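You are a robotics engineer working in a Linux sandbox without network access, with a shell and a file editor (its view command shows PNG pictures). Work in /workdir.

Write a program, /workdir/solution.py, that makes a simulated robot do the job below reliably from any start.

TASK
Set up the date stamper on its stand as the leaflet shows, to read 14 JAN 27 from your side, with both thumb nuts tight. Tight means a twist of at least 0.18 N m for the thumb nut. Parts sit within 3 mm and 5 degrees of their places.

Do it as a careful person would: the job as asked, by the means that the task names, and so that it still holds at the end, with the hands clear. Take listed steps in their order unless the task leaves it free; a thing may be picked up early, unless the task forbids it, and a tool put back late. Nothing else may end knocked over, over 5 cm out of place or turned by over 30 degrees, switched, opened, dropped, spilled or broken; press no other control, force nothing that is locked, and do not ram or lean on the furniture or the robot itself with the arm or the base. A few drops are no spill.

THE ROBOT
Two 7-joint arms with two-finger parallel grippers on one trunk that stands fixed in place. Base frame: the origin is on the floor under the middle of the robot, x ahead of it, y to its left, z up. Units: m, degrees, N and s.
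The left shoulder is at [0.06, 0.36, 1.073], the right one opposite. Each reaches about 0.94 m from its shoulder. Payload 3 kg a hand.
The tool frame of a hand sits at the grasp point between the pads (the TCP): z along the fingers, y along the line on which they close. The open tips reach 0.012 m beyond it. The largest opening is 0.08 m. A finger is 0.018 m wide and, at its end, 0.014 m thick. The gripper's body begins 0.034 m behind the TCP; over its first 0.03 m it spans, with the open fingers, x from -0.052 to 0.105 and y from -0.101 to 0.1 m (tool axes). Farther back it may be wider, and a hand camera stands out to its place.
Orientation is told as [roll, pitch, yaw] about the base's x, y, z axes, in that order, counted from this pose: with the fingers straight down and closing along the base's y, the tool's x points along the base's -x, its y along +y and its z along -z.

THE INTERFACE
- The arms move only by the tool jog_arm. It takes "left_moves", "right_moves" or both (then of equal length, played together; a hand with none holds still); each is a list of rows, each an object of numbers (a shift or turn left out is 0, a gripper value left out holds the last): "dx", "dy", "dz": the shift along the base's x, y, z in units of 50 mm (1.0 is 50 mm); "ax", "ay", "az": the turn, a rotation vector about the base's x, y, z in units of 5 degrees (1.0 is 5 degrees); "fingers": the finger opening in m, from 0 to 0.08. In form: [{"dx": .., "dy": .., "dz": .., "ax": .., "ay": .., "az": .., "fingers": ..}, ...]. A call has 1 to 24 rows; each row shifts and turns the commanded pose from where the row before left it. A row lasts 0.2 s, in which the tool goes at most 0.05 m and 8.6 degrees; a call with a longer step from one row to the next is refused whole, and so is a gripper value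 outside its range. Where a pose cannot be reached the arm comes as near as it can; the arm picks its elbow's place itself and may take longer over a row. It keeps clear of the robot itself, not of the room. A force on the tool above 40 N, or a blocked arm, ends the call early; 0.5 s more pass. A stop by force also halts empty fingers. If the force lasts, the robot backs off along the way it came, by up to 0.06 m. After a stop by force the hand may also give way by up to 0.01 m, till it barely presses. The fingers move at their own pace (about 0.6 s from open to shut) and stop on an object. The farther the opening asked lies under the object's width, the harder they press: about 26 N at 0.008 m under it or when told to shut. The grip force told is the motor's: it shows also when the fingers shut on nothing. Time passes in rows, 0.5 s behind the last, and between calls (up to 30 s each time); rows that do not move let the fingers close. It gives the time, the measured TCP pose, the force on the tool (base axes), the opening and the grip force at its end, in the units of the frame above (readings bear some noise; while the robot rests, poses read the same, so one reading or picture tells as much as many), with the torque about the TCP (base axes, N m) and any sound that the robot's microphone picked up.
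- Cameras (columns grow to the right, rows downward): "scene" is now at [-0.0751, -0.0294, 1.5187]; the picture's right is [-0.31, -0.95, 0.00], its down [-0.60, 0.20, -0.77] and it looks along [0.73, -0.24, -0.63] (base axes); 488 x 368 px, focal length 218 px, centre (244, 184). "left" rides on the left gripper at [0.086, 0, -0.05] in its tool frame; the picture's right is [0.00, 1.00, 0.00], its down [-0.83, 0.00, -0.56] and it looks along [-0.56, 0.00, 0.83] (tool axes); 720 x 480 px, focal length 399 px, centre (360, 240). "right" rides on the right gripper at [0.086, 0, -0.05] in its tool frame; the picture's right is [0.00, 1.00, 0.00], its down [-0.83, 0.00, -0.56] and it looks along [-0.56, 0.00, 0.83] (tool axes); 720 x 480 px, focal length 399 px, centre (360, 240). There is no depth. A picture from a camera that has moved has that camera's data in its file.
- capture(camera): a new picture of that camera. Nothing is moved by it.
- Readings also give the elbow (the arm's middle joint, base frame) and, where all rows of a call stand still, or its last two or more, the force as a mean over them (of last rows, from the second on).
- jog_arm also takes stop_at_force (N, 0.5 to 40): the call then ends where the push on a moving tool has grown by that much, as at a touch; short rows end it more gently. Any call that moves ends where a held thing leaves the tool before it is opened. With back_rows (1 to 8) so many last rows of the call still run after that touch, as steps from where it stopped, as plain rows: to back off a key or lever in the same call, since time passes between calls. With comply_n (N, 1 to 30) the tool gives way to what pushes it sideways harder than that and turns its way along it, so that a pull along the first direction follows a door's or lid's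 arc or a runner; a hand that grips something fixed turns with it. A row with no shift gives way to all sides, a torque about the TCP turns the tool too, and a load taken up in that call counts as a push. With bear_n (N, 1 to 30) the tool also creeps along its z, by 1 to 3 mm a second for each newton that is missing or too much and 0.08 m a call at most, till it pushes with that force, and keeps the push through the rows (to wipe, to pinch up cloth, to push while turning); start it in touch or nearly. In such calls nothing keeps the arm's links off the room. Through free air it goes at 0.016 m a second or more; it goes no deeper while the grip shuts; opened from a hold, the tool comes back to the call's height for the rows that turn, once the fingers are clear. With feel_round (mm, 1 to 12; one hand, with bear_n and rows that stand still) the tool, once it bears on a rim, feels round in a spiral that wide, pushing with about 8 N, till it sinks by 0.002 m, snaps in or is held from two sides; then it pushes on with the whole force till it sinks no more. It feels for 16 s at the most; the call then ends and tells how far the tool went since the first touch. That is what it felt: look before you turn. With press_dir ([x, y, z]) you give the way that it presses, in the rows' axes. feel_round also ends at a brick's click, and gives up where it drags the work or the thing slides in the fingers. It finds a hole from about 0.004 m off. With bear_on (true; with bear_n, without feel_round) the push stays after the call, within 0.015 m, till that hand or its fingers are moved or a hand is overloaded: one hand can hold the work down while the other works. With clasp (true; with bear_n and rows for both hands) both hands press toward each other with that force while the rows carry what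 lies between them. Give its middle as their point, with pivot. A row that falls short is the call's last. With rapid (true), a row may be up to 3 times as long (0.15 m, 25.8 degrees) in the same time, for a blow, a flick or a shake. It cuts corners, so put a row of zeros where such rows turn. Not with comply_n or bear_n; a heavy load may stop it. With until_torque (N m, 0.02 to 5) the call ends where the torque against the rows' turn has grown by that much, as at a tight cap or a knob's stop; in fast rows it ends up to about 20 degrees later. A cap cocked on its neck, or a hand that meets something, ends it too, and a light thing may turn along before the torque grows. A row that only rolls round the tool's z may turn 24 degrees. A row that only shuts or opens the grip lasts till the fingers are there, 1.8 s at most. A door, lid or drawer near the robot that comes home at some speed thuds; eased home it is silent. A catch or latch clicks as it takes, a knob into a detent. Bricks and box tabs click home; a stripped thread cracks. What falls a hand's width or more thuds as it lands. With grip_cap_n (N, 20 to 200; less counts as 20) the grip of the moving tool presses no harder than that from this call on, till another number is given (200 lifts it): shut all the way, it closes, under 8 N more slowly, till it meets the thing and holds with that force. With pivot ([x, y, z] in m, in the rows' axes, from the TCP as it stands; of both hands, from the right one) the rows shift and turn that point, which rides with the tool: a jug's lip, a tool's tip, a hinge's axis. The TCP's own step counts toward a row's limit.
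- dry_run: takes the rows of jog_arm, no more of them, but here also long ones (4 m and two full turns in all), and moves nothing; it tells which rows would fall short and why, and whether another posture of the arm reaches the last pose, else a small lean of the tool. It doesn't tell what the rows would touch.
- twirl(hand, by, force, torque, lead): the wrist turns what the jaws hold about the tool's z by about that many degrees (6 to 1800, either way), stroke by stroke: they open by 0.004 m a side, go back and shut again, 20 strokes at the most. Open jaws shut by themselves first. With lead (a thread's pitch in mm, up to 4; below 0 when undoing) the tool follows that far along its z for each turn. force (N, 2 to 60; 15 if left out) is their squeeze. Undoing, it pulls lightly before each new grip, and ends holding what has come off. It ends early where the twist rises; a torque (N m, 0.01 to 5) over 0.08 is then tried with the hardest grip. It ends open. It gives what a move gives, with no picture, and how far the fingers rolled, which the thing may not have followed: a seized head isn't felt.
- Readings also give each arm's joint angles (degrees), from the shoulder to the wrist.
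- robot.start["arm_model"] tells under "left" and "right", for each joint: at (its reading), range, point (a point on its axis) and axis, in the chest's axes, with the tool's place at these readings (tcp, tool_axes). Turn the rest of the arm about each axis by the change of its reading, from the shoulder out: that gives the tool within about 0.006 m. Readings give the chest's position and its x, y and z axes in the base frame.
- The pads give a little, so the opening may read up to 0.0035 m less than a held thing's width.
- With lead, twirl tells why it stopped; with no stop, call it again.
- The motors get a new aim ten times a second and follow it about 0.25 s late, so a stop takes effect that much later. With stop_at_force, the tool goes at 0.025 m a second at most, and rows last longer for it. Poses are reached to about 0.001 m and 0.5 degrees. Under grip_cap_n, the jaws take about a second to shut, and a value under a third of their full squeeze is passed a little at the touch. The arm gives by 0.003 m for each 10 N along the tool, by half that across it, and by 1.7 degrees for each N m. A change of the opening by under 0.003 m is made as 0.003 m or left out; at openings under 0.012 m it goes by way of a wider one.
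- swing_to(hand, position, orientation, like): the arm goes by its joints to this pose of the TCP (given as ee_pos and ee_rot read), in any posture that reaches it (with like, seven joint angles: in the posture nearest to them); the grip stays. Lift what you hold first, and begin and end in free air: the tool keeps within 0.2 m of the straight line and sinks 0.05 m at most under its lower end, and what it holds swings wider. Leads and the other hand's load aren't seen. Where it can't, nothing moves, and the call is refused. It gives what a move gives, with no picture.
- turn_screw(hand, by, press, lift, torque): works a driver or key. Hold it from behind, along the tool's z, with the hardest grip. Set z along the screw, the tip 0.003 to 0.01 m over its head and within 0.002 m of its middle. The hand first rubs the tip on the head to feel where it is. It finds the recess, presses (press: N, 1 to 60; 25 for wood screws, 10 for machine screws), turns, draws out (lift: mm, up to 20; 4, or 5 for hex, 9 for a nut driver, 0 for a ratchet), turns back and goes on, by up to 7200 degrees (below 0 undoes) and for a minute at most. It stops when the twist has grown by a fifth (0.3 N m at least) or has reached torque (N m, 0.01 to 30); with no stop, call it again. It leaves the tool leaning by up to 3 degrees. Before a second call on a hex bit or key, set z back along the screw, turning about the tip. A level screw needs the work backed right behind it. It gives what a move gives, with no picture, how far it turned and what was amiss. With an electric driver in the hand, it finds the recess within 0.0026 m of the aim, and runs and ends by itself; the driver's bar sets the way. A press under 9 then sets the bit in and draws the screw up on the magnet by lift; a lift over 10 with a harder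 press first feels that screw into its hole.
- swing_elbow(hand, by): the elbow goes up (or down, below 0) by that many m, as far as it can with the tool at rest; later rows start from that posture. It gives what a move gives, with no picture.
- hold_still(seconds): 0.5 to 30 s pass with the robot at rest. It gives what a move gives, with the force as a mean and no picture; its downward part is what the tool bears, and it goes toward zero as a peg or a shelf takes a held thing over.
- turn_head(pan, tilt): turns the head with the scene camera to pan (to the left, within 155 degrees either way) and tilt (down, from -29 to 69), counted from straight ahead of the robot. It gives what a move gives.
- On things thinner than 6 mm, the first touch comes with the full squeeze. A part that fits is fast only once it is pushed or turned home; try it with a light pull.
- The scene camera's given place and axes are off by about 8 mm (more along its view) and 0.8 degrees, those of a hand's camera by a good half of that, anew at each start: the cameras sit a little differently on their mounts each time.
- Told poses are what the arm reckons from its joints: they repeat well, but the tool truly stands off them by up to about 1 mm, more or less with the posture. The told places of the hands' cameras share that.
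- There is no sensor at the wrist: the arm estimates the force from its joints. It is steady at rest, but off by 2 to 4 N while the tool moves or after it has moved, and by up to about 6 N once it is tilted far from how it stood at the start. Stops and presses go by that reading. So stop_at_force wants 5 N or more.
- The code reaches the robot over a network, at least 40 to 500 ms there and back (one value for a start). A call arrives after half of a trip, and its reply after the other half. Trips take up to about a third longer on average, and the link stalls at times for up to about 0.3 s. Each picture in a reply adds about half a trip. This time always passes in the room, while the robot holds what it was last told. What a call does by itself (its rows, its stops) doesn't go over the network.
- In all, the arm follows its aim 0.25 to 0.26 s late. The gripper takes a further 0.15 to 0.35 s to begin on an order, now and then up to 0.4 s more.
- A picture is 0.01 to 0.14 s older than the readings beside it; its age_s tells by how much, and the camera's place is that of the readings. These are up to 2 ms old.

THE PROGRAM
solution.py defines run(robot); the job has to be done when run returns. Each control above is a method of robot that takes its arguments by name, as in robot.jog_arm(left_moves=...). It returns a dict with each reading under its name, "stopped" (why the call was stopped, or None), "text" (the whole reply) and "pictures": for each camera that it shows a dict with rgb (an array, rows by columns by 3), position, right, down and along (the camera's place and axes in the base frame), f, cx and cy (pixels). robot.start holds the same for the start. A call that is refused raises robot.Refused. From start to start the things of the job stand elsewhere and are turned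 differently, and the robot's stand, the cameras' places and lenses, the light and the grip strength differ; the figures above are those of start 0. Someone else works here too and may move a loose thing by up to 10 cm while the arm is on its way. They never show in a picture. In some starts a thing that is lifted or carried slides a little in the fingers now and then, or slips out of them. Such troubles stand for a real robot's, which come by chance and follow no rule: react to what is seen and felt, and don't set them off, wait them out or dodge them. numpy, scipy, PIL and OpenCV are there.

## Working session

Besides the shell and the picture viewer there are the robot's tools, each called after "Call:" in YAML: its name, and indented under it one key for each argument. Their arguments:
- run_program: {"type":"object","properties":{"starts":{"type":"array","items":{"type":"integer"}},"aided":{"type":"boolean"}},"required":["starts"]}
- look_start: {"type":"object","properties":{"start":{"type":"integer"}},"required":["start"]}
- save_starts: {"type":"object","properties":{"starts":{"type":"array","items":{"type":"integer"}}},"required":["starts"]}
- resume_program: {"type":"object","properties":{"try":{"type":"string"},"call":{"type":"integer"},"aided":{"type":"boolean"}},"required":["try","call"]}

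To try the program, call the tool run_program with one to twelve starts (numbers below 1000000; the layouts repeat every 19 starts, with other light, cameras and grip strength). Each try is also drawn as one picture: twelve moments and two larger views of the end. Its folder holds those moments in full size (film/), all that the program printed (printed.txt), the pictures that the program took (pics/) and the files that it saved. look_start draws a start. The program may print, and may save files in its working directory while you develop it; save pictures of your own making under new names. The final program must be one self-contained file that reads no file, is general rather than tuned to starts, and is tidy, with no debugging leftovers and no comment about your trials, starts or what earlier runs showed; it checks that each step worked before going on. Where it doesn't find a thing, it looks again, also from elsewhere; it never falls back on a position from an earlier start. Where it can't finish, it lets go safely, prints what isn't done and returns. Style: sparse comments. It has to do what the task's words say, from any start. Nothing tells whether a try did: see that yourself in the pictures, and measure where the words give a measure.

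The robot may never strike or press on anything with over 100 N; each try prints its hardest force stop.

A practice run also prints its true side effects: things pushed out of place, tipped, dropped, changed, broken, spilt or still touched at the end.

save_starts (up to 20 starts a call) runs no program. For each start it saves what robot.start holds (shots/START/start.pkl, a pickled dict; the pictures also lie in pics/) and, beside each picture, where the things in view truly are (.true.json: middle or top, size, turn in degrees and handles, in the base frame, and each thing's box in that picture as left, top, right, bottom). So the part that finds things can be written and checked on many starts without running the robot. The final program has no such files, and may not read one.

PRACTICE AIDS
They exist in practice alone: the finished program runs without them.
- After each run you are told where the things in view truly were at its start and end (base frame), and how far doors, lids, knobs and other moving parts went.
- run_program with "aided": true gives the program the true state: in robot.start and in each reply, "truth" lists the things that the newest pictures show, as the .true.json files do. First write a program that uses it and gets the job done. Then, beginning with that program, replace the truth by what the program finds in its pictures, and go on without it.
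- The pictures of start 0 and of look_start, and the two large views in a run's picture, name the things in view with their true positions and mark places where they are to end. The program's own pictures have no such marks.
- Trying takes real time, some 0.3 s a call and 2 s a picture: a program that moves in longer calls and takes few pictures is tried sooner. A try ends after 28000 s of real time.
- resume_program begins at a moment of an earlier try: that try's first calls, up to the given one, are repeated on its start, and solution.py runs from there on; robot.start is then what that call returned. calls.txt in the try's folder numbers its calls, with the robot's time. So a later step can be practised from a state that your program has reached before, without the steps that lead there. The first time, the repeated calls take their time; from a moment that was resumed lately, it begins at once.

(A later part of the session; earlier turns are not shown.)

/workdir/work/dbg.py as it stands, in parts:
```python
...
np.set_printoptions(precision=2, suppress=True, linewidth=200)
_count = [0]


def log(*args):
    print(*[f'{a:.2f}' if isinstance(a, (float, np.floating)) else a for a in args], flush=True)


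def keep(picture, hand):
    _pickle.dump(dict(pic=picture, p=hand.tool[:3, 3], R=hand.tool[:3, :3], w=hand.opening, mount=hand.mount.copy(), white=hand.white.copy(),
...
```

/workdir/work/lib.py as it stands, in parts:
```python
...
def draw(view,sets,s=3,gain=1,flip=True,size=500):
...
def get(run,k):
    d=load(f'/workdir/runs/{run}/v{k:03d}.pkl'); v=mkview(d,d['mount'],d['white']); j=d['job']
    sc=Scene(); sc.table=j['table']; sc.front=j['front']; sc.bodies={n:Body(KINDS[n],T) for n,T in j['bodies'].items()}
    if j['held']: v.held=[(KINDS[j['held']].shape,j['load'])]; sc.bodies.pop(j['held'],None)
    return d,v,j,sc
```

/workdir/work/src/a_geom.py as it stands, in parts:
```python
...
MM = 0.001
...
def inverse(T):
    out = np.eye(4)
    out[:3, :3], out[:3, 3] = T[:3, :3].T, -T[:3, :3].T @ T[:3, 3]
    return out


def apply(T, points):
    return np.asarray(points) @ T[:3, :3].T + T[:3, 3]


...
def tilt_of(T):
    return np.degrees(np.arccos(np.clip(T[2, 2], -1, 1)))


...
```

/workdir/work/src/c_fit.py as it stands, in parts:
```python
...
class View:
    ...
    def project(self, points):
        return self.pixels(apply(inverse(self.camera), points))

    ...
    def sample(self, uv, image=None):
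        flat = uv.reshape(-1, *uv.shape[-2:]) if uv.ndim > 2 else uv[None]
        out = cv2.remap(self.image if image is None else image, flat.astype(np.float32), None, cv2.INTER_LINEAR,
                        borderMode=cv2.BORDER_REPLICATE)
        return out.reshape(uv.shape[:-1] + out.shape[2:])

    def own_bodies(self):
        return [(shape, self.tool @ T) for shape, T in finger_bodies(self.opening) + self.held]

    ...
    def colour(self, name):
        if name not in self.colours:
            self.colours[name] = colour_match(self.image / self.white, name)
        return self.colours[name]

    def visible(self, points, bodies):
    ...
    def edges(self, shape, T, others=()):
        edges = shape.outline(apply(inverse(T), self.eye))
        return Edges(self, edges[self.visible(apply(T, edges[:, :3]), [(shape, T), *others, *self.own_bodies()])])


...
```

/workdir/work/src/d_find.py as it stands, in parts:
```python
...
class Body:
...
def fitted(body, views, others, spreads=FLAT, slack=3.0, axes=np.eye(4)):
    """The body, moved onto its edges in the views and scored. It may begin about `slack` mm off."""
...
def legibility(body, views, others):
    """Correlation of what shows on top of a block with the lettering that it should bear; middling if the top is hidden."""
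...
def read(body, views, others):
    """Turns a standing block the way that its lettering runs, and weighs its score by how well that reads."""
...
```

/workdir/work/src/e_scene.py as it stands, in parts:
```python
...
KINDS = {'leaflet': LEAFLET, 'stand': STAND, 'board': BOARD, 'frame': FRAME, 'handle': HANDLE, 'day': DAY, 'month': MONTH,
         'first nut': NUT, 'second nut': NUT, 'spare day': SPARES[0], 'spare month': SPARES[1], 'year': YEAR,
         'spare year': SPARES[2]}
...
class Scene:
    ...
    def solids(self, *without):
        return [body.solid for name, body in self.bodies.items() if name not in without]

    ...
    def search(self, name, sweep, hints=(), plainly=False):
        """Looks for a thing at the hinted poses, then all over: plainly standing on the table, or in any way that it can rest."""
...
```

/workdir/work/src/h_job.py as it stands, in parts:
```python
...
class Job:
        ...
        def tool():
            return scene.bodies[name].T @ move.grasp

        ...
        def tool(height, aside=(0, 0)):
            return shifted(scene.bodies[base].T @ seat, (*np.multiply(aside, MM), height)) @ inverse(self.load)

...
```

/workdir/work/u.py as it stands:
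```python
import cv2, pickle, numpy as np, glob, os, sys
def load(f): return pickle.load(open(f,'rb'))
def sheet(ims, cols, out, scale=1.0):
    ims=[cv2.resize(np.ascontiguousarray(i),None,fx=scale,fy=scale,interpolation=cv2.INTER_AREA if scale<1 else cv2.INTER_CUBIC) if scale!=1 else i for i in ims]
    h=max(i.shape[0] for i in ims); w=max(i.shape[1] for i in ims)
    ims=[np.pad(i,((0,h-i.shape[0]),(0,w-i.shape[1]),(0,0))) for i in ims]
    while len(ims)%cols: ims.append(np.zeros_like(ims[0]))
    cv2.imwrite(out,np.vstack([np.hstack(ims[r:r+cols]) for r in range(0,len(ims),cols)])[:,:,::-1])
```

Call:
run_program:
  starts: [1,2,3,4,5,6]

```text
start 1: the program ran to its end; ended at 988 s after 491 calls; force stops 0; side effects: none; picture: runs/020_start1/film.png
truly, at the start (base frame, m): stamp stand middle [0.769, -0.331, 0.747], turned -97.0 degrees; type frame middle [0.622, -0.281, 0.752], turned -67.0 degrees; month block middle [0.737, -0.147, 0.753], turned -8.0 degrees; day block middle [0.802, 0.042, 0.745], turned -13.0 degrees; year block middle [0.588, -0.113, 0.745], turned 10.0 degrees; stamp handle middle [0.741, -0.625, 0.757], turned -45.0 degrees; thumb nut middle [0.657, -0.393, 0.736], turned -105.0 degrees; thumb nut middle [0.725, -0.469, 0.736], turned -35.0 degrees; year block middle [0.673, -0.04, 0.753], turned -90.0 degrees; day block middle [0.673, -0.15, 0.753], turned -90.0 degrees; month block middle [0.728, -0.095, 0.753], turned -90.0 degrees; type board middle [0.7, -0.095, 0.734], turned -90.0 degrees; pressing arm middle [0.625, 0.196, 0.751], turned -90.0 degrees; timer knob middle [0.74, 0.12, 0.738], turned -55.0 degrees; hinge pin middle [0.749, 0.21, 0.755], turned -90.0 degrees; pin rest middle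 [0.749, 0.21, 0.743], turned -90.0 degrees
truly, at the end (base frame, m): stamp stand middle [0.769, -0.331, 0.747], turned -97.0 degrees; type frame middle [0.769, -0.331, 0.782], turned 83.0 degrees; month block middle [0.769, -0.331, 0.771], turned -97.0 degrees; day block middle [0.772, -0.302, 0.771], turned -97.0 degrees; year block middle [0.766, -0.36, 0.771], turned -97.0 degrees; stamp handle middle [0.77, -0.331, 0.814], turned 83.0 degrees; thumb nut middle [0.762, -0.391, 0.799], turned -51.0 degrees; thumb nut middle [0.776, -0.272, 0.799], turned 90.0 degrees; heating strip middle [0.62, 0.455, 0.748], turned -90.0 degrees; strip rest middle [0.62, 0.455, 0.738], turned -90.0 degrees; insulating bar middle [0.615, 0.665, 0.736], turned -90.0 degrees; pressing arm middle [0.625, 0.196, 0.751], turned -90.0 degrees; sealing machine body middle [0.76, 0.41, 0.781], turned -90.0 degrees
.06 seat
v93     confirm second nut 0.68 [-0.57 -0.58  0.  ] 0.21
v94     confirm second nut 0.63 [ 0.35 -0.2   0.  ] 0.79
v94   grip 24.70 37.80 [ 0.7 -0.1  0.4]
v95   in hand 0.61 [-0.29 -0.16  0.07] 0.40
v96     held 0.66 [-0.06  0.05 -0.24] 0.56 0.66 [-0.11  0.04 -0.27] 0.98
v97     held 0.57 [ 0.06  0.06 -0.37] 0.56 0.57 [ 0.12  0.04 -0.37] 1.08
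v97     confirm frame 0.71 [-0.03 -0.22  0.  ] 0.11
v98     held 0.56 [ 0.04 -0.03  0.  ] 0.33 0.56 [ 0.06 -0.03  0.01] 0.58
v98     confirm frame 0.68 [-0.39  0.11  0.  ] 0.01
v98   sunk [ 0.05 -0.33  0.1 ] [ 1.  -0.4 -0.3]
v99     confirm second nut 0.72 [-0.45 -0.71 -0.  ] 1.94
v100     confirm frame 0.68 [ 0.02 -0.19  0.  ] 0.05
v102     confirm frame 0.74 [ 0.19 -0.45  0.  ] 0.08
v102   gauge 0.69 [ 761.81 -391.01  798.44] over seat 5.99 arc 105
v104     confirm frame 0.67 [-0.32  0.66  0.02] 0.26
v104   gauge 0.64 [ 761.61 -390.28  793.95] over seat 1.50 arc 105
v105     confirm frame 0.69 [0.41 0.09 0.  ] 0.15
v107     confirm frame 0.62 [-0.53 -0.32  0.03] 0.32
v107   gauge 0.69 [ 761.58 -390.57  792.97] over seat 0.50 arc 90
v109     confirm frame 0.73 [ 0.5  -0.03 -0.01] 0.38
v109   gauge 0.67 [ 761.78 -390.35  792.69] over seat 0.24 arc 90
v109   stroke [0.16] sunk 0.10 0.00
v109   stroke [0.09] sunk 0.10 0.00
v109   stroke [0.21] sunk 0.60 0.00
v109   stroke [0.23] sunk 3.20 0.00
v109   stroke [0.05 0.1  0.2  0.3  0.53 0.41 0.38 0.33 0.3  0.17 0.15 0.27] sunk 4.00 0.00
v110     confirm frame 0.74 [ 0.22 -0.27 -0.  ] 0.03
v112     confirm frame 0.78 [-0.32  0.15  0.01] 0.07
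v112   gauge 0.70 [ 775.96 -271.41  792.86] over seat 0.12 arc 100
v113     confirm frame 0.74 [ 0.42 -0.07 -0.  ] 0.10
v113   stroke [0.36] sunk 2.00 0.00
v113   stroke [-0.05 -0.17 -0.02  0.23  0.25  0.36  0.34  0.55  0.43  0.43  0.35  0.36] sunk 2.60 0.00
v114     confirm frame 0.75 [-0.91  0.01  0.  ] 0.24
v116     confirm frame 0.73 [-0.05 -0.14 -0.  ] 0.12
v116   gauge 0.68 [ 760.72 -390.76  792.46] over seat 0.02 arc 95
v117     confirm frame 0.73 [-0.21  0.15  0.  ] 0.11
v117   stroke [0.45] sunk 3.60 0.10
v117   stroke [ 0.06  0.15  0.21  0.43  0.55  0.41  0.27  0.17 -0.04 -0.15  0.17  0.32] sunk 3.50 0.00
v119     confirm stand 0.52 [ 0.3  -0.44  0.01] 0.06
v119     confirm frame 0.78 [-0.12 -0.26 -0.  ] 0.01
v119     confirm handle 0.73 [-0.12 -0.05 -0.  ] 0.18
v119     confirm first nut 0.66 [-0.09  0.03 -0.  ] 0.07
v119     confirm second nut 0.67 [0.37 0.22 0.  ] 2.91
The stamper is set up, and both nuts are tight.

start 2: the program ran to its end; ended at 391 s after 181 calls; force stops 0; side effects: none; picture: runs/020_start2/film.png
truly, at the start (base frame, m): stamp stand middle [0.771, -0.296, 0.747], turned -90.0 degrees; type frame middle [0.578, -0.24, 0.752], turned -95.0 degrees; month block middle [0.868, -0.036, 0.745], turned -104.0 degrees; day block middle [0.65, -0.301, 0.745], turned 41.0 degrees; year block middle [0.768, 0.061, 0.745], turned 70.0 degrees; stamp handle middle [0.772, -0.541, 0.757], turned -98.0 degrees; thumb nut middle [0.592, -0.426, 0.736], turned 70.0 degrees; thumb nut middle [0.615, -0.578, 0.736], turned -44.0 degrees; pressing arm middle [0.625, 0.196, 0.751], turned -90.0 degrees; year block middle [0.672, -0.04, 0.753], turned -90.0 degrees; timer knob middle [0.74, 0.12, 0.738], turned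 -55.0 degrees; hinge pin middle [0.749, 0.21, 0.755], turned -90.0 degrees; pin rest middle [0.749, 0.21, 0.743], turned -90.0 degrees; month block middle [0.727, -0.095, 0.753], turned -90.0 degrees; type board middle [0.7, -0.095, 0.734], turned -90.0 degrees; day block middle [0.672, -0.15, 0.753], turned -90.0 degrees
truly, at the end (base frame, m): stamp stand middle [0.771, -0.296, 0.747], turned -90.0 degrees; type frame middle [0.771, -0.297, 0.782], turned -90.0 degrees; month block middle [0.868, -0.036, 0.745], turned -104.0 degrees; day block middle [0.772, -0.268, 0.771], turned -90.0 degrees; year block middle [0.768, 0.061, 0.745], turned 70.0 degrees; stamp handle middle [0.772, -0.541, 0.757], turned -98.0 degrees; thumb nut middle [0.592, -0.426, 0.736], turned 70.0 degrees; thumb nut middle [0.615, -0.578, 0.736], turned -44.0 degrees; heating strip middle [0.62, 0.455, 0.748], turned -90.0 degrees; strip rest middle [0.62, 0.455, 0.738], turned -90.0 degrees; insulating bar middle [0.615, 0.665, 0.736], turned -90.0 degrees; pressing arm middle [0.625, 0.196, 0.751], turned -90.0 degrees; sealing machine body middle [0.76, 0.41, 0.781], turned -90.0 degrees
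 month is not where it was
v48     confirm leaflet 0.62 [ 0.07 -0.11  0.  ] 0.02
v48     confirm board 0.51 [-0.02 -0.02 -0.01] 0.11
v48     confirm handle 0.56 [ 0.05 -0.03 -0.  ] 0.03
v48     confirm first nut 0.59 [ 0.08  0.15 -0.01] 4.89
v48     confirm second nut 0.60 [ 0.1   0.18 -0.  ] 0.00
v48     confirm spare day 0.62 [-0.14 -0.02 -0.02] 0.53
v48     confirm spare month 0.67 [-0.07  0.03 -0.02] 0.27
v48     confirm year 0.68 [-0.09 -0.13  0.  ] 0.03
v48     confirm spare year 0.63 [-0.38  0.26 -0.  ] 0.21
v48     confirm frame 0.68 [-0.04  0.1   0.01] 0.07
v48     confirm day 0.83 [-0.11 -0.07  0.01] 0.12
v48     confirm stand 0.46 [-0.07  0.13  0.01] 0.03
v48 table 730.74 front 0.55 leaflet 0.62; board 0.51; handle 0.56; first nut 0.59; second nut 0.60; spare day 0.62; spare month 0.67; year 0.68; spare year 0.63; frame 0.68; day 0.83; stand 0.46; month 0.68;
v48 MONTH 18.73 right lean 45.00 45.00 [ 0.62 -0.23  0.73]
v49     confirm month 0.19 [0.05 1.33 0.  ] 0.81
Looking again: the month is not where it was
v49 SURPRISE the month is not where it was
v55   short by [-1.1 -0.5  0.9] 0.14 [-25.5, 34.7, 9.9, 82.4, -6.4, 63.5, -14.5] 
v57     confirm leaflet 0.63 [-0.22  0.13  0.  ] 0.01
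v57     confirm board 0.54 [ 0.04 -0.05 -0.01] 0.13
v57     confirm handle 0.55 [-0.03 -0.23 -0.  ] 0.12
v57     confirm first nut 0.56 [ 0.15 -0.16 -0.01] 4.61
v57     confirm second nut 0.58 [ 0.06 -0.2  -0.01] 0.01
v57     confirm spare day 0.64 [ 0.1   0.   -0.02] 0.21
v57     confirm spare month 0.70 [-0.08 -0.19 -0.02] 0.21
v57     confirm year 0.68 [-0.11 -0.14  0.01] 0.07
v57     confirm spare year 0.63 [ 0.13 -0.14 -0.  ] 0.30
v57     confirm frame 0.67 [-0.1  -0.13  0.02] 0.06
v57     confirm day 0.83 [ 0.09 -0.07  0.02] 0.09
v57     confirm stand 0.45 [-0.03 -0.23  0.  ] 0.03
v57 table 730.74 front 0.55 leaflet 0.63; board 0.54; handle 0.55; first nut 0.56; second nut 0.58; spare day 0.64; spare month 0.70; year 0.68; spare year 0.63; frame 0.67; day 0.83; stand 0.46; month 0.67;
v57 MONTH 18.68 right lean 45.01 45.00 [ 0.62 -0.23  0.73]
v58     confirm month 0.17 [ 0.2   1.77 -0.  ] 0.50
Looking again: the month is not where it was
v58 SURPRISE the month is not where it was
v58   short by [-0.5 -1.5  0. ] 0.14 [-26.2, -25.7, 12.3, 146.1, 6.2, 59.2, -18.4] 
Not done: the month is not seated; the year is not seated; the handle is not seated; the first nut is not seated; the second nut is not seated; the first nut is not tight; the second nut is not tight

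start 3: the program ran to its end; ended at 678 s after 396 calls; force stops 0; side effects: none; picture: runs/020_start3/film.png
truly, at the start (base frame, m): stamp stand middle [0.744, -0.316, 0.747], turned -94.0 degrees; type frame middle [0.638, -0.273, 0.752], turned -81.0 degrees; month block middle [0.649, -0.102, 0.753], turned 52.0 degrees; day block middle [0.586, -0.133, 0.745], turned 150.0 degrees; year block middle [0.818, -0.032, 0.745], turned 169.0 degrees; stamp handle middle [0.682, -0.554, 0.757], turned 74.0 degrees; thumb nut middle [0.618, -0.393, 0.736], turned -85.0 degrees; thumb nut middle [0.681, -0.675, 0.736], turned -15.0 degrees; year block middle [0.667, -0.036, 0.753], turned -90.0 degrees; pressing arm middle [0.625, 0.196, 0.751], turned -90.0 degrees; day block middle [0.667, -0.146, 0.753], turned -90.0 degrees
truly, at the end (base frame, m): stamp stand middle [0.744, -0.316, 0.747], turned -94.0 degrees; type frame middle [0.744, -0.315, 0.782], turned 86.0 degrees; month block middle [0.745, -0.315, 0.771], turned -94.0 degrees; day block middle [0.747, -0.286, 0.771], turned -94.0 degrees; year block middle [0.743, -0.344, 0.771], turned -94.0 degrees; stamp handle middle [0.745, -0.315, 0.814], turned -94.0 degrees; thumb nut middle [0.74, -0.375, 0.799], turned -12.0 degrees; thumb nut middle [0.749, -0.255, 0.799], turned 70.0 degrees; heating strip middle [0.62, 0.455, 0.748], turned -90.0 degrees; strip rest middle [0.62, 0.455, 0.738], turned -90.0 degrees; insulating bar middle [0.615, 0.665, 0.736], turned -90.0 degrees; pressing arm middle [0.625, 0.196, 0.751], turned -90.0 degrees; sealing machine body middle [0.76, 0.41, 0.781], turned -90.0 degrees
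8.59 -255.99  798.59] over seat 6.19 arc 100
v59     confirm frame 0.73 [ 0.16 -0.23  0.01] 0.10
v59   gauge 0.68 [ 748.93 -256.21  794.17] over seat 1.78 arc 100
v61     confirm frame 0.72 [ 0.05 -0.39 -0.02] 0.12
v61   gauge 0.68 [ 748.73 -256.45  792.59] over seat 0.22 arc 85
v61 SECOND NUT 0.00 right lean 0.00 0.02 seat
v62     confirm second nut 0.60 [0.35 0.04 0.  ] 9.99
v63     confirm second nut 0.56 [0.03 0.06 0.  ] 8.23
v63   grip 25.20 26.70 [-0.2  0.2  0.3]
v64   in hand 0.56 [ 0.35  0.25 -0.1 ] 0.44
v65     held 0.61 [-0.05 -0.06 -0.27] 0.44 0.61 [-0.12 -0.08 -0.27] 1.07
v66     held 0.69 [ 0.04 -0.13 -0.36] 0.37 0.69 [ 0.08 -0.14 -0.34] 0.77
v66     confirm frame 0.69 [-0.15  0.6   0.  ] 0.17
v67     held 0.67 [ 0.03 -0.01  0.  ] 0.24 0.67 [ 0.05 -0.01  0.02] 0.47
v67     confirm frame 0.71 [ 0.02 -0.16  0.  ] 0.06
v67   sunk [0.06 0.49 0.16] [ 0.  -0.7  0.7]
v68     confirm second nut 0.66 [-0.33 -0.2   0.  ] 4.74
v69     confirm frame 0.69 [0.29 0.08 0.  ] 0.03
v71     confirm frame 0.70 [-0.26  0.24  0.  ] 0.11
v71   gauge 0.70 [ 740.78 -375.63  798.64] over seat 6.29 arc 100
v73     confirm frame 0.71 [ 0.11 -0.14  0.02] 0.01
v73   gauge 0.68 [ 740.84 -375.79  794.31] over seat 1.97 arc 100
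v75     confirm frame 0.68 [0.02 0.39 0.02] 0.02
v75   gauge 0.66 [ 740.72 -375.61  793.15] over seat 0.79 arc 90
v77     confirm frame 0.71 [-0.1  -0.24 -0.02] 0.08
v77   gauge 0.67 [ 740.78 -375.45  792.74] over seat 0.41 arc 100
v77   stroke [0.18] sunk 2.90 0.10
v77   stroke [0.29 0.25 0.27 0.2  0.16 0.07 0.1  0.34 0.34 0.37 0.31 0.36] sunk 3.20 0.00
v78     confirm frame 0.64 [-0.41  0.11 -0.  ] 0.02
v80     confirm frame 0.72 [ 0.31 -0.03 -0.02] 0.03
v80   gauge 0.67 [ 748.68 -255.8   792.85] over seat 0.43 arc 85
v80   stroke [0.27] sunk 3.20 0.10
v80   stroke [ 0.   -0.04  0.14  0.35  0.27  0.36  0.2   0.18  0.09  0.01 -0.06  0.06] sunk 3.30 0.10
v81     confirm frame 0.70 [-0.24 -0.31 -0.  ] 0.15
v83     confirm frame 0.68 [-0.26  0.13 -0.01] 0.12
v83   gauge 0.65 [ 739.78 -375.51  792.74] over seat 0.44 arc 90
v83   stroke [0.34] sunk 3.60 0.00
v83   stroke [0.07 0.14 0.31 0.35 0.24 0.22 0.17 0.15 0.18 0.2  0.28 0.3 ] sunk 3.50 0.00
v85     confirm stand 0.44 [-0.26  0.37  0.01] 0.10
v85     confirm frame 0.73 [ 0.5  -0.03 -0.  ] 0.11
v85     confirm handle 0.67 [0.38 0.85 0.  ] 0.04
v85     confirm first nut 0.68 [-0.37  0.09  0.  ] 1.66
v85     confirm second nut 0.64 [-0.35  0.12 -0.  ] 0.02
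The stamper is set up, and both nuts are tight.

start 4: the program ran to its end; ended at 438 s after 201 calls; force stops 0; side effects: none; picture: runs/020_start4/film.png
truly, at the start (base frame, m): stamp stand middle [0.734, -0.314, 0.747], turned -102.0 degrees; type frame middle [0.625, -0.305, 0.752], turned -90.0 degrees; month block middle [0.794, -0.189, 0.745], turned -23.0 degrees; day block middle [0.598, -0.11, 0.745], turned -41.0 degrees; year block middle [0.788, 0.026, 0.745], turned 49.0 degrees; stamp handle middle [0.733, -0.556, 0.757], turned -125.0 degrees; thumb nut middle [0.572, -0.294, 0.736], turned 39.0 degrees; thumb nut middle [0.711, -0.448, 0.736], turned -56.0 degrees; pressing arm middle [0.625, 0.196, 0.751], turned -90.0 degrees; year block middle [0.672, -0.04, 0.753], turned -90.0 degrees; day block middle [0.672, -0.15, 0.753], turned -90.0 degrees; timer knob middle [0.74, 0.12, 0.738], turned -55.0 degrees; type board middle [0.7, -0.095, 0.734], turned -90.0 degrees; month block middle [0.727, -0.095, 0.753], turned -90.0 degrees; hinge pin middle [0.749, 0.21, 0.755], turned -90.0 degrees; pin rest middle [0.749, 0.21, 0.743], turned -90.0 degrees
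truly, at the end (base frame, m): stamp stand middle [0.734, -0.314, 0.747], turned -102.0 degrees; type frame middle [0.734, -0.314, 0.782], turned -102.0 degrees; month block middle [0.636, -0.436, 0.745], turned -180.0 degrees; day block middle [0.598, -0.11, 0.745], turned -41.0 degrees; year block middle [0.788, 0.026, 0.745], turned 49.0 degrees; stamp handle middle [0.733, -0.556, 0.757], turned -125.0 degrees; thumb nut middle [0.572, -0.294, 0.736], turned 39.0 degrees; thumb nut middle [0.711, -0.448, 0.736], turned -56.0 degrees; heating strip middle [0.62, 0.455, 0.748], turned -90.0 degrees; strip rest middle [0.62, 0.455, 0.738], turned -90.0 degrees; insulating bar middle [0.615, 0.665, 0.736], turned -90.0 degrees; pressing arm middle [0.625, 0.196, 0.751], turned -90.0 degrees; sealing machine body middle [0.76, 0.41, 0.781], turned -90.0 degrees
0.72 [-0.15  0.12  0.01] 0.06
v53     confirm board 0.64 [-0.21 -0.09 -0.  ] 0.01
v53     confirm handle 0.59 [ 0.35  0.13 -0.  ] 0.21
v53     confirm first nut 0.65 [ 0.28 -0.06  0.  ] 1.85
v53     confirm second nut 0.70 [ 0.11  0.09 -0.  ] 0.02
v53     confirm spare day 0.72 [-0.28 -0.04 -0.  ] 0.28
v53     confirm spare month 0.83 [-0.17 -0.09  0.01] 0.19
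v53     confirm year 0.81 [-0.14  0.02  0.01] 0.07
v53     confirm spare year 0.73 [-0.21 -0.03  0.01] 0.02
v53     confirm month 0.51 [0.14 0.18 0.  ] 0.38
v53     confirm frame 0.70 [ 0.08 -0.    0.01] 0.12
v53 table 729.40 front 0.55 leaflet 0.72; board 0.64; handle 0.59; first nut 0.65; second nut 0.70; spare day 0.72; spare month 0.83; year 0.81; spare year 0.73; month 0.51; frame 0.70; stand 0.54; day 0.78;
v53 DAY 0.58 right lean 0.00 0.03 seat
v53   short by [ 0.39 -0.91  1.4 ] 0.30 [-19.7, 44.6, 45.3, 113.9, -48.1, 42.5, -83.6] 
v54     confirm day 0.78 [ 0.51 -0.48  0.  ] 0.33
v55     confirm day 0.00 [-0.4  -0.07  0.  ] 1.35
Looking again: the day is not where it was
v55 SURPRISE the day is not where it was
v55   short by [-0.6 -1.3 -1.2] 0.33 [-48.0, 21.5, 29.5, 107.9, -16.0, 65.5, -11.1] 
v63     confirm leaflet 0.72 [0.09 0.38 0.01] 0.08
v63     confirm board 0.63 [0.3 0.2 0. ] 0.04
v63     confirm handle 0.59 [-0.15  0.38  0.  ] 0.15
v63     confirm first nut 0.63 [-0.29  0.36  0.01] 4.72
v63     confirm second nut 0.69 [ 0.15 -0.18 -0.  ] 0.49
v63     confirm spare day 0.73 [0.1  0.22 0.01] 0.48
v63     confirm spare month 0.84 [0.17 0.06 0.02] 0.36
v63     confirm year 0.80 [ 0.28 -0.18  0.01] 0.14
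v63     confirm spare year 0.74 [ 0.26 -0.08  0.01] 0.17
v63     confirm month 0.50 [-0.   -0.3   0.01] 0.12
v63     confirm frame 0.69 [-0.04  0.03  0.01] 0.03
v63 table 729.40 front 0.55 leaflet 0.72; board 0.63; handle 0.59; first nut 0.63; second nut 0.69; spare day 0.73; spare month 0.84; year 0.80; spare year 0.74; month 0.50; frame 0.69; stand 0.53; day 0.82;
v63 DAY 0.58 right lean 0.00 0.04 seat
v63   short by [-0.22 -0.64 -2.3 ] 0.31 [-25.0, 49.8, 51.5, 113.0, -55.5, 46.6, -79.6] 
v64     confirm day 0.76 [-0.06 -0.29  0.  ] 0.08
v65     confirm day 0.00 [-0.08  0.05  0.  ] 1.12
Looking again: the day is not where it was
v65 SURPRISE the day is not where it was
Not done: the day is not seated; the month is not seated; the year is not seated; the handle is not seated; the first nut is not seated; the second nut is not seated; the first nut is not tight; the second nut is not tight

start 5: the program ran to its end; ended at 750 s after 435 calls; force stops 0; side effects: none; picture: runs/020_start5/film.png
truly, at the start (base frame, m): stamp stand middle [0.766, -0.354, 0.747], turned -88.0 degrees; type frame middle [0.625, -0.323, 0.752], turned -97.0 degrees; month block middle [0.646, 0.024, 0.745], turned 113.0 degrees; day block middle [0.788, -0.072, 0.745], turned -88.0 degrees; year block middle [0.789, -0.204, 0.745], turned -137.0 degrees; stamp handle middle [0.71, -0.638, 0.757], turned -94.0 degrees; thumb nut middle [0.663, -0.463, 0.736], turned 103.0 degrees; thumb nut middle [0.59, -0.493, 0.736], turned 165.0 degrees; year block middle [0.672, -0.04, 0.753], turned -90.0 degrees; pressing arm middle [0.625, 0.196, 0.751], turned -90.0 degrees
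truly, at the end (base frame, m): stamp stand middle [0.766, -0.354, 0.747], turned -88.0 degrees; type frame middle [0.766, -0.354, 0.782], turned 92.0 degrees; month block middle [0.767, -0.353, 0.771], turned -88.0 degrees; day block middle [0.766, -0.324, 0.771], turned -88.0 degrees; year block middle [0.768, -0.383, 0.771], turned -88.0 degrees; stamp handle middle [0.767, -0.354, 0.814], turned -88.0 degrees; thumb nut middle [0.764, -0.294, 0.799], turned -102.0 degrees; thumb nut middle [0.769, -0.414, 0.799], turned -115.0 degrees; heating strip middle [0.62, 0.455, 0.748], turned -90.0 degrees; strip rest middle [0.62, 0.455, 0.738], turned -90.0 degrees; insulating bar middle [0.615, 0.665, 0.736], turned -90.0 degrees; pressing arm middle [0.625, 0.196, 0.751], turned -90.0 degrees; sealing machine body middle [0.76, 0.41, 0.781], turned -90.0 degrees
0 0.04 seat
v68     confirm second nut 0.64 [ 0.15 -0.11  0.  ] 0.28
v69     confirm second nut 0.58 [-0.07 -0.    0.  ] 3.19
v69   grip 24.60 30.00 [-0.6  0.9 -0.4]
v70   in hand 0.57 [ 0.42 -0.17  0.09] 0.29
v71     held 0.64 [-0.07  0.11 -0.3 ] 0.69 0.65 [-0.11  0.11 -0.32] 1.04
v72     held 0.61 [ 0.01 -0.13 -0.16] 0.12 0.63 [ 0.16 -0.09 -0.32] 1.46
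v72     confirm frame 0.71 [ 0.34 -0.53 -0.  ] 0.14
v73     held 0.61 [-0.01 -0.02  0.07] 0.16 0.62 [ 0.15 -0.03 -0.15] 1.41
v73     confirm frame 0.72 [-0.1   0.02  0.  ] 0.02
v73   sunk [-0.51  0.09 -0.07] [-1.2  1.2 -0.4]
v74     confirm second nut 0.69 [-0.36 -0.14  0.  ] 6.17
v75     confirm frame 0.71 [0.26 0.03 0.  ] 0.04
v77     confirm frame 0.73 [-0.18 -0.02 -0.01] 0.07
v77   gauge 0.66 [ 769.2 -414.3  799. ] over seat 6.09 arc 100
v79     confirm frame 0.69 [0.2  0.17 0.02] 0.19
v79   gauge 0.64 [ 769.31 -413.96  794.32] over seat 1.42 arc 100
v81     confirm frame 0.75 [-0.16 -0.49  0.01] 0.34
v81   gauge 0.65 [ 768.54 -414.65  793.6 ] over seat 0.70 arc 85
v83     confirm frame 0.76 [-0.06  0.01 -0.  ] 0.05
v83   gauge 0.63 [ 768.54 -414.56  793.65] over seat 0.76 arc 100
v83   stroke [0.13] sunk 0.90 0.10
v83   stroke [0.29] sunk 0.40 0.00
v83   stroke [0.14] sunk 0.60 0.10
v83   stroke [0.03] sunk 2.30 0.10
v83   stroke [-0.07 -0.   -0.14  0.05  0.05  0.26  0.21  0.15  0.29  0.35  0.21  0.15] sunk 3.50 0.10
v84     confirm frame 0.69 [ 0.22  0.22 -0.  ] 0.01
v86     confirm frame 0.73 [-0.37 -0.03 -0.01] 0.08
v86   gauge 0.67 [ 764.31 -294.49  793.59] over seat 0.64 arc 85
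v87     confirm frame 0.63 [ 0.28  0.16 -0.  ] 0.03
v87   stroke [0.19] sunk 2.40 0.00
v87   stroke [0.05 0.14 0.16 0.23 0.4  0.48 0.39 0.21 0.2  0.24 0.25 0.08] sunk 3.60 0.10
v88     confirm frame 0.69 [-0.54 -0.43  0.  ] 0.35
v90     confirm frame 0.75 [-0.02  0.19 -0.01] 0.06
v90   gauge 0.66 [ 768.4  -414.64  793.18] over seat 0.34 arc 100
v91     confirm frame 0.69 [ 0.05 -0.3  -0.  ] 0.06
v91   stroke [0.12] sunk 3.70 0.00
v91   stroke [ 0.29  0.27  0.09  0.17  0.18  0.15  0.32  0.35  0.43  0.11  0.16 -0.  ] sunk 4.10 0.00
v91   short by [-1.46 -0.8  -0.08] 0.22 [2.0, 31.6, -5.7, 100.1, 4.1, 48.3, 29.5] 
v93     confirm stand 0.36 [-0.31  0.03  0.01] 0.17
v93     confirm frame 0.72 [ 0.58  0.94 -0.  ] 0.47
v93     confirm handle 0.68 [-0.06  0.58 -0.  ] 0.02
v93     confirm first nut 0.64 [-0.5   0.03  0.  ] 3.72
v93     confirm second nut 0.62 [-0.19  0.49  0.  ] 7.12
The stamper is set up, and both nuts are tight.

start 6: the program ran to its end; ended at 692 s after 394 calls; force stops 0; side effects: none; picture: runs/020_start6/film.png
truly, at the start (base frame, m): stamp stand middle [0.741, -0.374, 0.747], turned 110.0 degrees; type frame middle [0.601, -0.338, 0.752], turned -86.0 degrees; month block middle [0.602, -0.222, 0.745], turned 36.0 degrees; day block middle [0.796, -0.111, 0.745], turned -160.0 degrees; year block middle [0.612, -0.084, 0.745], turned -131.0 degrees; stamp handle middle [0.765, -0.688, 0.757], turned 138.0 degrees; thumb nut middle [0.644, -0.551, 0.736], turned -89.0 degrees; thumb nut middle [0.598, -0.5, 0.736], turned 168.0 degrees; year block middle [0.672, -0.09, 0.753], turned -90.0 degrees; pressing arm middle [0.625, 0.146, 0.751], turned -90.0 degrees; timer knob middle [0.74, 0.07, 0.738], turned -55.0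 degrees; hinge pin middle [0.749, 0.16, 0.755], turned -90.0 degrees; month block middle [0.727, -0.145, 0.753], turned -90.0 degrees; type board middle [0.7, -0.145, 0.734], turned -90.0 degrees; pin rest middle [0.749, 0.16, 0.743], turned -90.0 degrees; day block middle [0.672, -0.2, 0.753], turned -90.0 degrees
truly, at the end (base frame, m): stamp stand middle [0.741, -0.374, 0.747], turned 110.0 degrees; type frame middle [0.741, -0.374, 0.782], turned 110.0 degrees; month block middle [0.741, -0.373, 0.771], turned -70.0 degrees; day block middle [0.731, -0.346, 0.771], turned -70.0 degrees; year block middle [0.751, -0.401, 0.771], turned -70.0 degrees; stamp handle middle [0.742, -0.374, 0.814], turned 110.0 degrees; thumb nut middle [0.72, -0.317, 0.8], turned 127.0 degrees; thumb nut middle [0.761, -0.43, 0.799], turned -144.0 degrees; heating strip middle [0.62, 0.405, 0.748], turned -90.0 degrees; strip rest middle [0.62, 0.405, 0.738], turned -90.0 degrees; insulating bar middle [0.615, 0.615, 0.736], turned -90.0 degrees; sealing machine body middle [0.76, 0.36, 0.781], turned -90.0 degrees
   gauge 0.67 [ 720.22 -317.94  792.57] over seat 0.43 arc 90
v56 SECOND NUT 0.00 right lean 0.00 0.03 seat
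v57     confirm second nut 0.61 [ 0.72 -0.28  0.  ] 7.76
v58     confirm second nut 0.61 [-0.23  0.05  0.  ] 7.02
v58   grip 24.40 29.70 [1.  0.9 0.9]
v59   in hand 0.61 [-0.55 -0.16 -0.01] 0.52
v60     held 0.66 [-0.05  0.09 -0.18] 0.53 0.67 [-0.11  0.08 -0.22] 1.02
v61     held 0.65 [-0.03 -0.01 -0.02] 0.27 0.66 [-0.06 -0.   -0.02] 0.59
v61     confirm frame 0.77 [0.06 0.26 0.  ] 0.16
v62     held 0.65 [-0.01  0.   -0.01] 0.13 0.65 [-0.03 -0.   -0.02] 0.26
v62     confirm frame 0.77 [0.06 0.19 0.  ] 0.11
v62   sunk [-0.32 -0.25 -0.47] [ 3.   0.6 -0.4]
v63     confirm second nut 0.69 [-0.85 -1.17  0.  ] 0.73
v64     confirm frame 0.73 [-0.29 -0.76 -0.  ] 0.31
v66     confirm frame 0.74 [0.1  0.21 0.01] 0.02
v66   gauge 0.69 [ 761.58 -430.85  798.15] over seat 5.98 arc 100
v68     confirm frame 0.71 [-0.1  -0.04  0.02] 0.51
v68   gauge 0.66 [ 761.83 -430.54  793.64] over seat 1.46 arc 100
v70     confirm frame 0.72 [ 0.44  0.3  -0.01] 0.30
v70   gauge 0.65 [ 762.16 -430.13  792.3 ] over seat 0.13 arc 90
v72     confirm frame 0.74 [ 0.12 -0.47 -0.01] 0.15
v72   gauge 0.68 [ 762.3  -430.82  792.43] over seat 0.29 arc 90
v72   stroke [0.] sunk 0.20 0.00
v72   stroke [-0.05] sunk 0.30 0.00
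v72   stroke [0.23] sunk 0.20 0.10
v72   stroke [0.11] sunk 0.70 0.00
v72   stroke [0.28] sunk 2.30 0.20
v72   stroke [0.14 0.25 0.25 0.45 0.26 0.32 0.27 0.18 0.17 0.17 0.18 0.29] sunk 2.70 0.10
v73     confirm frame 0.73 [-0.47  0.87 -0.  ] 0.11
v75     confirm frame 0.75 [ 0.05 -0.05 -0.01] 0.06
v75   gauge 0.66 [ 720.02 -317.31  792.56] over seat 0.38 arc 90
v75   stroke [0.2] sunk 1.30 0.20
v75   stroke [0.08] sunk 2.10 0.10
v75   stroke [0.12 0.16 0.29 0.33 0.25 0.37 0.28 0.21 0.23 0.15 0.25 0.18] sunk 3.00 0.00
v76     confirm frame 0.73 [-0.36 -0.36 -0.  ] 0.25
v78     confirm frame 0.74 [-0.09  0.    0.  ] 0.15
v78   gauge 0.67 [ 760.92 -430.44  791.92] over seat -0.21 arc 90
v79     confirm frame 0.74 [-0.01  0.17 -0.  ] 0.02
v79   stroke [0.2] sunk 3.30 0.10
v79   stroke [0.12 0.25 0.35 0.32 0.26 0.17 0.03 0.14 0.16 0.16 0.29 0.36] sunk 3.50 0.00
v81     confirm stand 0.41 [-0.07 -0.43  0.01] 0.07
v81     confirm frame 0.77 [ 0.16  0.2  -0.  ] 0.18
v81     confirm handle 0.68 [ 0.51 -0.61  0.  ] 0.09
v81     confirm first nut 0.65 [-0.04 -0.18  0.  ] 1.31
v81     confirm second nut 0.66 [-0.07 -0.07  0.  ] 6.86
The stamper is set up, and both nuts are tight.
```

```bash
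cd /workdir/work; python3 - <<'E'
s=open('dbg.py').read()
s=s.replace("flush=True)\n\n\ndef keep","flush=True, file=_file)\n\n\ndef keep").replace("_count = [0]","_count = [0]\n_file = open('log.txt', 'w')")
open('dbg.py','w').write(s)
E
for s in 1 2 4; do echo == $s; grep -v "held\|confirm\|stroke\|gauge" ../runs/020_start$s/printed.txt | cut -c1-170; done
cat > ov.py <<'E'
from lib import *
ims=[]
for a in sys.argv[1:]:
    run,k,name=a.split(':'); d,v,j,sc=get(run,int(k))
    b=sc.bodies[name] if name in sc.bodies else Body(KINDS[name],v.tool@j['load'])
    if name not in sc.bodies: v.held=[]
    f=fitted(b,[v],sc.solids(name))
    print(a,'score',f.score,'leg',legibility(f,[v],sc.solids(name)) if f.kind.ink is not None else '', (f.T-b.T)[:3,3]/MM, 'tilt',tilt_of(b.T),'dist',np.linalg.norm(v.eye-b.middle))
    p=apply(f.T,f.kind.paint); p=p[v.visible(p,[*sc.solids(name),*v.own_bodies()])]
    if len(p): print('   colour',v.sample(v.project(p),v.colour(f.kind.colour)).mean(), len(p), np.median(v.sample(v.project(p))/v.white,0))
    e=v.edges(*f.solid,sc.solids(name)).search(inverse(v.camera)@f.T,4)
    im=np.ascontiguousarray(d['pic']['rgb'][::-1,::-1]).astype(np.uint8); ims.append(cv2.resize(im,(540,360)))
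    im=np.zeros((360,540,3),np.uint8); q=draw(v,[e],s=5,size=360,gain=1.5); im[:q.shape[0],:q.shape[1]]=q[:360,:540]; ims.append(im)
sheet(ims,2,'v0.png',1)
E
python3 ov.py 020_start2:49:month 020_start4:55:day
```

```text
== 1
v4   short by [-1.3 -0.9  0.3] 0.22 [3.0, 27.6, -0.7, 93.5, 0.3, 58.7, 2.3] 
v7 right camera [ 1.38 -2.42  1.67 -0.08  0.2   0.2 ] [123.56 118.97 105.99]
v7 table 729.55 front 0.55 leaflet 0.75; stand 0.62; board 0.59; frame 0.73; handle 0.61; day 0.81; month 0.79; first nut 0.70; second nut 0.69; spare day 0.79; spare mon
v7 FRAME 0.40 right lean 0.00 0.01 seat
v9   grip 39.60 37.90 [0.1 0.3 0.2]
v10   in hand 0.63 [-0.55  0.06  0.3 ] 0.29
Looking again: something is in the way of the frame
v18 SURPRISE something is in the way of the frame
v26 table 729.55 front 0.55 leaflet 0.74; stand 0.62; board 0.60; handle 0.63; day 0.83; month 0.79; first nut 0.71; second nut 0.67; spare day 0.78; spare month 0.86; ye
v26 FRAME 0.40 right lean 0.00 0.01 seat
v28   grip 39.60 38.10 [ 2.1 -0.2 -1.6]
v29   in hand 0.62 [-0.07  0.07 -0.1 ] 0.30
v30   short by [-0.37 -1.08  0.99] 0.15 [-15.5, 51.6, 22.0, 85.8, -23.9, 47.2, -67.7] 
v32   sunk [ 0.24 -0.12  0.1 ] [ 0.7  0.1 -0.4]
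v33 DAY 15.45 right lean 35.01 35.00 [0.68 0.04 0.73]
v35   grip 20.40 38.00 [-0.2 -0.6 -1.3]
v36   in hand 0.63 [-0.24 -0.14 -0.73] 0.10
v37   down [1.28 0.82 2.99] [-0.5  0.  -0.7]
v38 DAY 0.58 right lean 0.00 0.04 seat
v40   grip 20.20 37.80 [ 1.3 -0.8  0. ]
v41   in hand 0.62 [ 0.16 -0.1   0.55] 0.30
v44   sunk [0.37 0.71 0.06] [-0.5 -0.8  3.5]
v45 MONTH 2.58 right lean 0.02 0.05 seat
v47   grip 20.20 38.80 [ 0.6  0.4 -0.2]
v48   in hand 0.65 [ 0.31 -0.13  0.08] 0.15
v57 table 729.55 front 0.55 leaflet 0.74; stand 0.59; board 0.60; handle 0.63; first nut 0.71; second nut 0.66; spare day 0.78; spare month 0.89; year 0.78; spare year 0.
v57 MONTH 2.58 right lean 0.00 0.04 seat
v59   grip 20.20 38.20 [ 1.2  0.3 -0.3]
v60   in hand 0.57 [-0.32 -0.03 -0.18] 0.28
v63   sunk [ 0.42 -0.08  0.08] [ 1.2  0.7 -0.1]
v64 YEAR 2.59 right lean 0.00 0.06 seat
v66   grip 20.40 37.60 [ 0.7 -0.4  0.9]
v67   in hand 0.60 [-0.57 -0.01  0.59] 0.20
v70   sunk [0.29 0.17 0.03] [ 1.2 -0.3 -1. ]
v71 HANDLE 0.01 right lean 0.01 0.07 seat
v73   grip 30.50 38.10 [0.4 0.6 1.5]
v74   in hand 0.78 [-0.03 -0.01  0.26] 0.27
v77   sunk [0.66 0.53 0.08] [-1.3  0.   3.9]
v78 FIRST NUT 0.00 right lean 0.00 0.06 seat
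v80   grip 24.50 38.20 [ 0.8 -0.3  0. ]
v81   in hand 0.61 [-0.48 -0.1  -0.04] 0.31
v84   sunk [ 0.02 -0.13 -0.04] [ 1.3 -0.2  0.1]
v92 SECOND NUT 0.00 right lean 0.00 0.06 seat
v94   grip 24.70 37.80 [ 0.7 -0.1  0.4]
v95   in hand 0.61 [-0.29 -0.16  0.07] 0.40
v98   sunk [ 0.05 -0.33  0.1 ] [ 1.  -0.4 -0.3]
The stamper is set up, and both nuts are tight.
== 2
v7 right camera [-9.25  2.36 11.48  0.31 -0.41 -0.07] [84.49 86.46 78.84]
v7 table 730.74 front 0.55 leaflet 0.61; stand 0.48; board 0.55; frame 0.62; handle 0.55; day 0.72; month 0.65; first nut 0.58; second nut 0.58; spare day 0.62; spare mon
v7 FRAME 2.41 right lean 0.01 0.01 seat
v7   short by [-0.74 -0.55 -1.43] 0.26 [-4.7, 26.4, 16.0, 130.0, -16.8, 25.4, -59.8] 
v9   grip 39.60 42.00 [-1.2 -0.9  0.9]
v10   in hand 0.56 [ 0.37  0.02 -0.74] 0.32
v13   sunk [ 0.1  -0.21 -0.07] [0.7 0.5 0.1]
v14 DAY 1.52 right lean 0.00 0.01 seat
v16   grip 20.00 42.40 [ 0.8 -0.8  0.1]
v17   in hand 0.53 [-0.29 -0.13 -0.6 ] 0.33
v20   sunk [ 0.41 -0.07  0.08] [-2.9  0.   5.1]
v21 MONTH 18.70 right lean 45.01 45.00 [ 0.62 -0.23  0.73]
Looking again: the month is not where it was
v22 SURPRISE the month is not where it was
v30 table 730.74 front 0.55 leaflet 0.59; board 0.53; handle 0.55; first nut 0.56; second nut 0.56; spare day 0.63; spare month 0.69; year 0.68; spare year 0.61; frame 0.
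v30 MONTH 18.67 right lean 45.01 45.00 [ 0.62 -0.23  0.73]
Looking again: the month is not where it was
v31 SURPRISE the month is not where it was
v36   short by [-1.1 -0.6  0.9] 0.14 [-3.1, 27.8, 6.6, 93.3, -3.6, 59.0, 4.7] 
v39 table 730.74 front 0.55 leaflet 0.62; board 0.55; handle 0.56; first nut 0.58; second nut 0.57; spare day 0.62; spare month 0.67; year 0.70; spare year 0.61; frame 0.
v39 MONTH 18.69 right lean 45.02 45.00 [ 0.62 -0.23  0.73]
Looking again: the month is not where it was
v40 SURPRISE the month is not where it was
v48 table 730.74 front 0.55 leaflet 0.62; board 0.51; handle 0.56; first nut 0.59; second nut 0.60; spare day 0.62; spare month 0.67; year 0.68; spare year 0.63; frame 0.
v48 MONTH 18.73 right lean 45.00 45.00 [ 0.62 -0.23  0.73]
Looking again: the month is not where it was
v49 SURPRISE the month is not where it was
v55   short by [-1.1 -0.5  0.9] 0.14 [-25.5, 34.7, 9.9, 82.4, -6.4, 63.5, -14.5] 
v57 table 730.74 front 0.55 leaflet 0.63; board 0.54; handle 0.55; first nut 0.56; second nut 0.58; spare day 0.64; spare month 0.70; year 0.68; spare year 0.63; frame 0.
v57 MONTH 18.68 right lean 45.01 45.00 [ 0.62 -0.23  0.73]
Looking again: the month is not where it was
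v58 SURPRISE the month is not where it was
v58   short by [-0.5 -1.5  0. ] 0.14 [-26.2, -25.7, 12.3, 146.1, 6.2, 59.2, -18.4] 
Not done: the month is not seated; the year is not seated; the handle is not seated; the first nut is not seated; the second nut is not seated; the first nut is not tight
== 4
v7 right camera [ 5.4  -2.97 -7.77 -0.02  0.1   0.13] [77.98 86.01 87.53]
v7 table 729.40 front 0.55 leaflet 0.73; stand 0.58; board 0.61; frame 0.66; handle 0.63; day 0.83; month 0.62; first nut 0.67; second nut 0.67; spare day 0.71; spare mon
v7 MONTH 31.96 right lean 27.00 27.00 [ 0.65 -0.44  0.74]
v7   short by [0.85 1.54 1.62] 0.21 [3.7, 49.3, 12.1, 88.6, -53.4, 29.3, -103.0] 
v9   grip 20.50 43.40 [0.4 1.3 3.3]
v10   in hand 0.57 [ 0.34 -0.11 -0.42] 0.71
v11   down [-0.18 -0.2   0.11] [0.7 1.9 2.6]
v12 FRAME 3.40 right lean 0.01 0.01 seat
v14   grip 39.70 43.00 [0.1 1.1 2.4]
v15   in hand 0.64 [-0.85  0.09  0.42] 0.16
Looking again: the stand is not where it was
v17 SURPRISE the stand is not where it was
v25   down [ 0.63 -0.1  -0.26] [0.6 2.3 2.9]
v26 table 729.40 front 0.55 leaflet 0.71; board 0.67; handle 0.63; day 0.80; first nut 0.64; second nut 0.67; spare day 0.75; spare month 0.75; year 0.79; spare year 0.70
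v26 FRAME 0.39 right lean 0.09 0.02 seat
v28   grip 39.70 42.30 [0.8 3.2 2. ]
v29   in hand 0.70 [-0.01 -0.01 -0.33] 0.27
v32   sunk [-0.11 -0.05  0.34] [1.7 0.7 1.7]
v33 DAY 0.58 right lean 0.00 0.03 seat
Looking again: the day is not where it was
v35 SURPRISE the day is not where it was
v43 table 729.40 front 0.55 leaflet 0.72; board 0.63; handle 0.62; first nut 0.66; second nut 0.70; spare day 0.73; spare month 0.84; year 0.82; spare year 0.73; month 0.
v43 DAY 0.58 right lean 0.01 0.02 seat
v43   short by [ 0.46 -0.81 -1.3 ] 0.24 [-13.7, 41.0, 38.3, 114.8, -41.1, 38.1, -88.0] 
Looking again: the day is not where it was
v45 SURPRISE the day is not where it was
v53 table 729.40 front 0.55 leaflet 0.72; board 0.64; handle 0.59; first nut 0.65; second nut 0.70; spare day 0.72; spare month 0.83; year 0.81; spare year 0.73; month 0.
v53 DAY 0.58 right lean 0.00 0.03 seat
v53   short by [ 0.39 -0.91  1.4 ] 0.30 [-19.7, 44.6, 45.3, 113.9, -48.1, 42.5, -83.6] 
Looking again: the day is not where it was
v55 SURPRISE the day is not where it was
v55   short by [-0.6 -1.3 -1.2] 0.33 [-48.0, 21.5, 29.5, 107.9, -16.0, 65.5, -11.1] 
v63 table 729.40 front 0.55 leaflet 0.72; board 0.63; handle 0.59; first nut 0.63; second nut 0.69; spare day 0.73; spare month 0.84; year 0.80; spare year 0.74; month 0.
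v63 DAY 0.58 right lean 0.00 0.04 seat
v63   short by [-0.22 -0.64 -2.3 ] 0.31 [-25.0, 49.8, 51.5, 113.0, -55.5, 46.6, -79.6] 
Looking again: the day is not where it was
v65 SURPRISE the day is not where it was
Not done: the day is not seated; the month is not seated; the year is not seated; the handle is not seated; the first nut is not seated; the second nut is not seated; the
020_start2:49:month score 0.18571737366099128 leg 0.6584578442102046 [0.05 1.33 0.  ] tilt 0.005634139494821442 dist 0.12728021449038207
   colour 0.1599116 60 [1.43 1.46 1.76]
020_start4:55:day score 0.6800476676662353 leg 0.19144556071271498 [-0.4  -0.07  0.  ] tilt 0.002234754598595637 dist 0.11713756183544198
   colour 0.6296051 60 [0.59 0.14 0.13]
```

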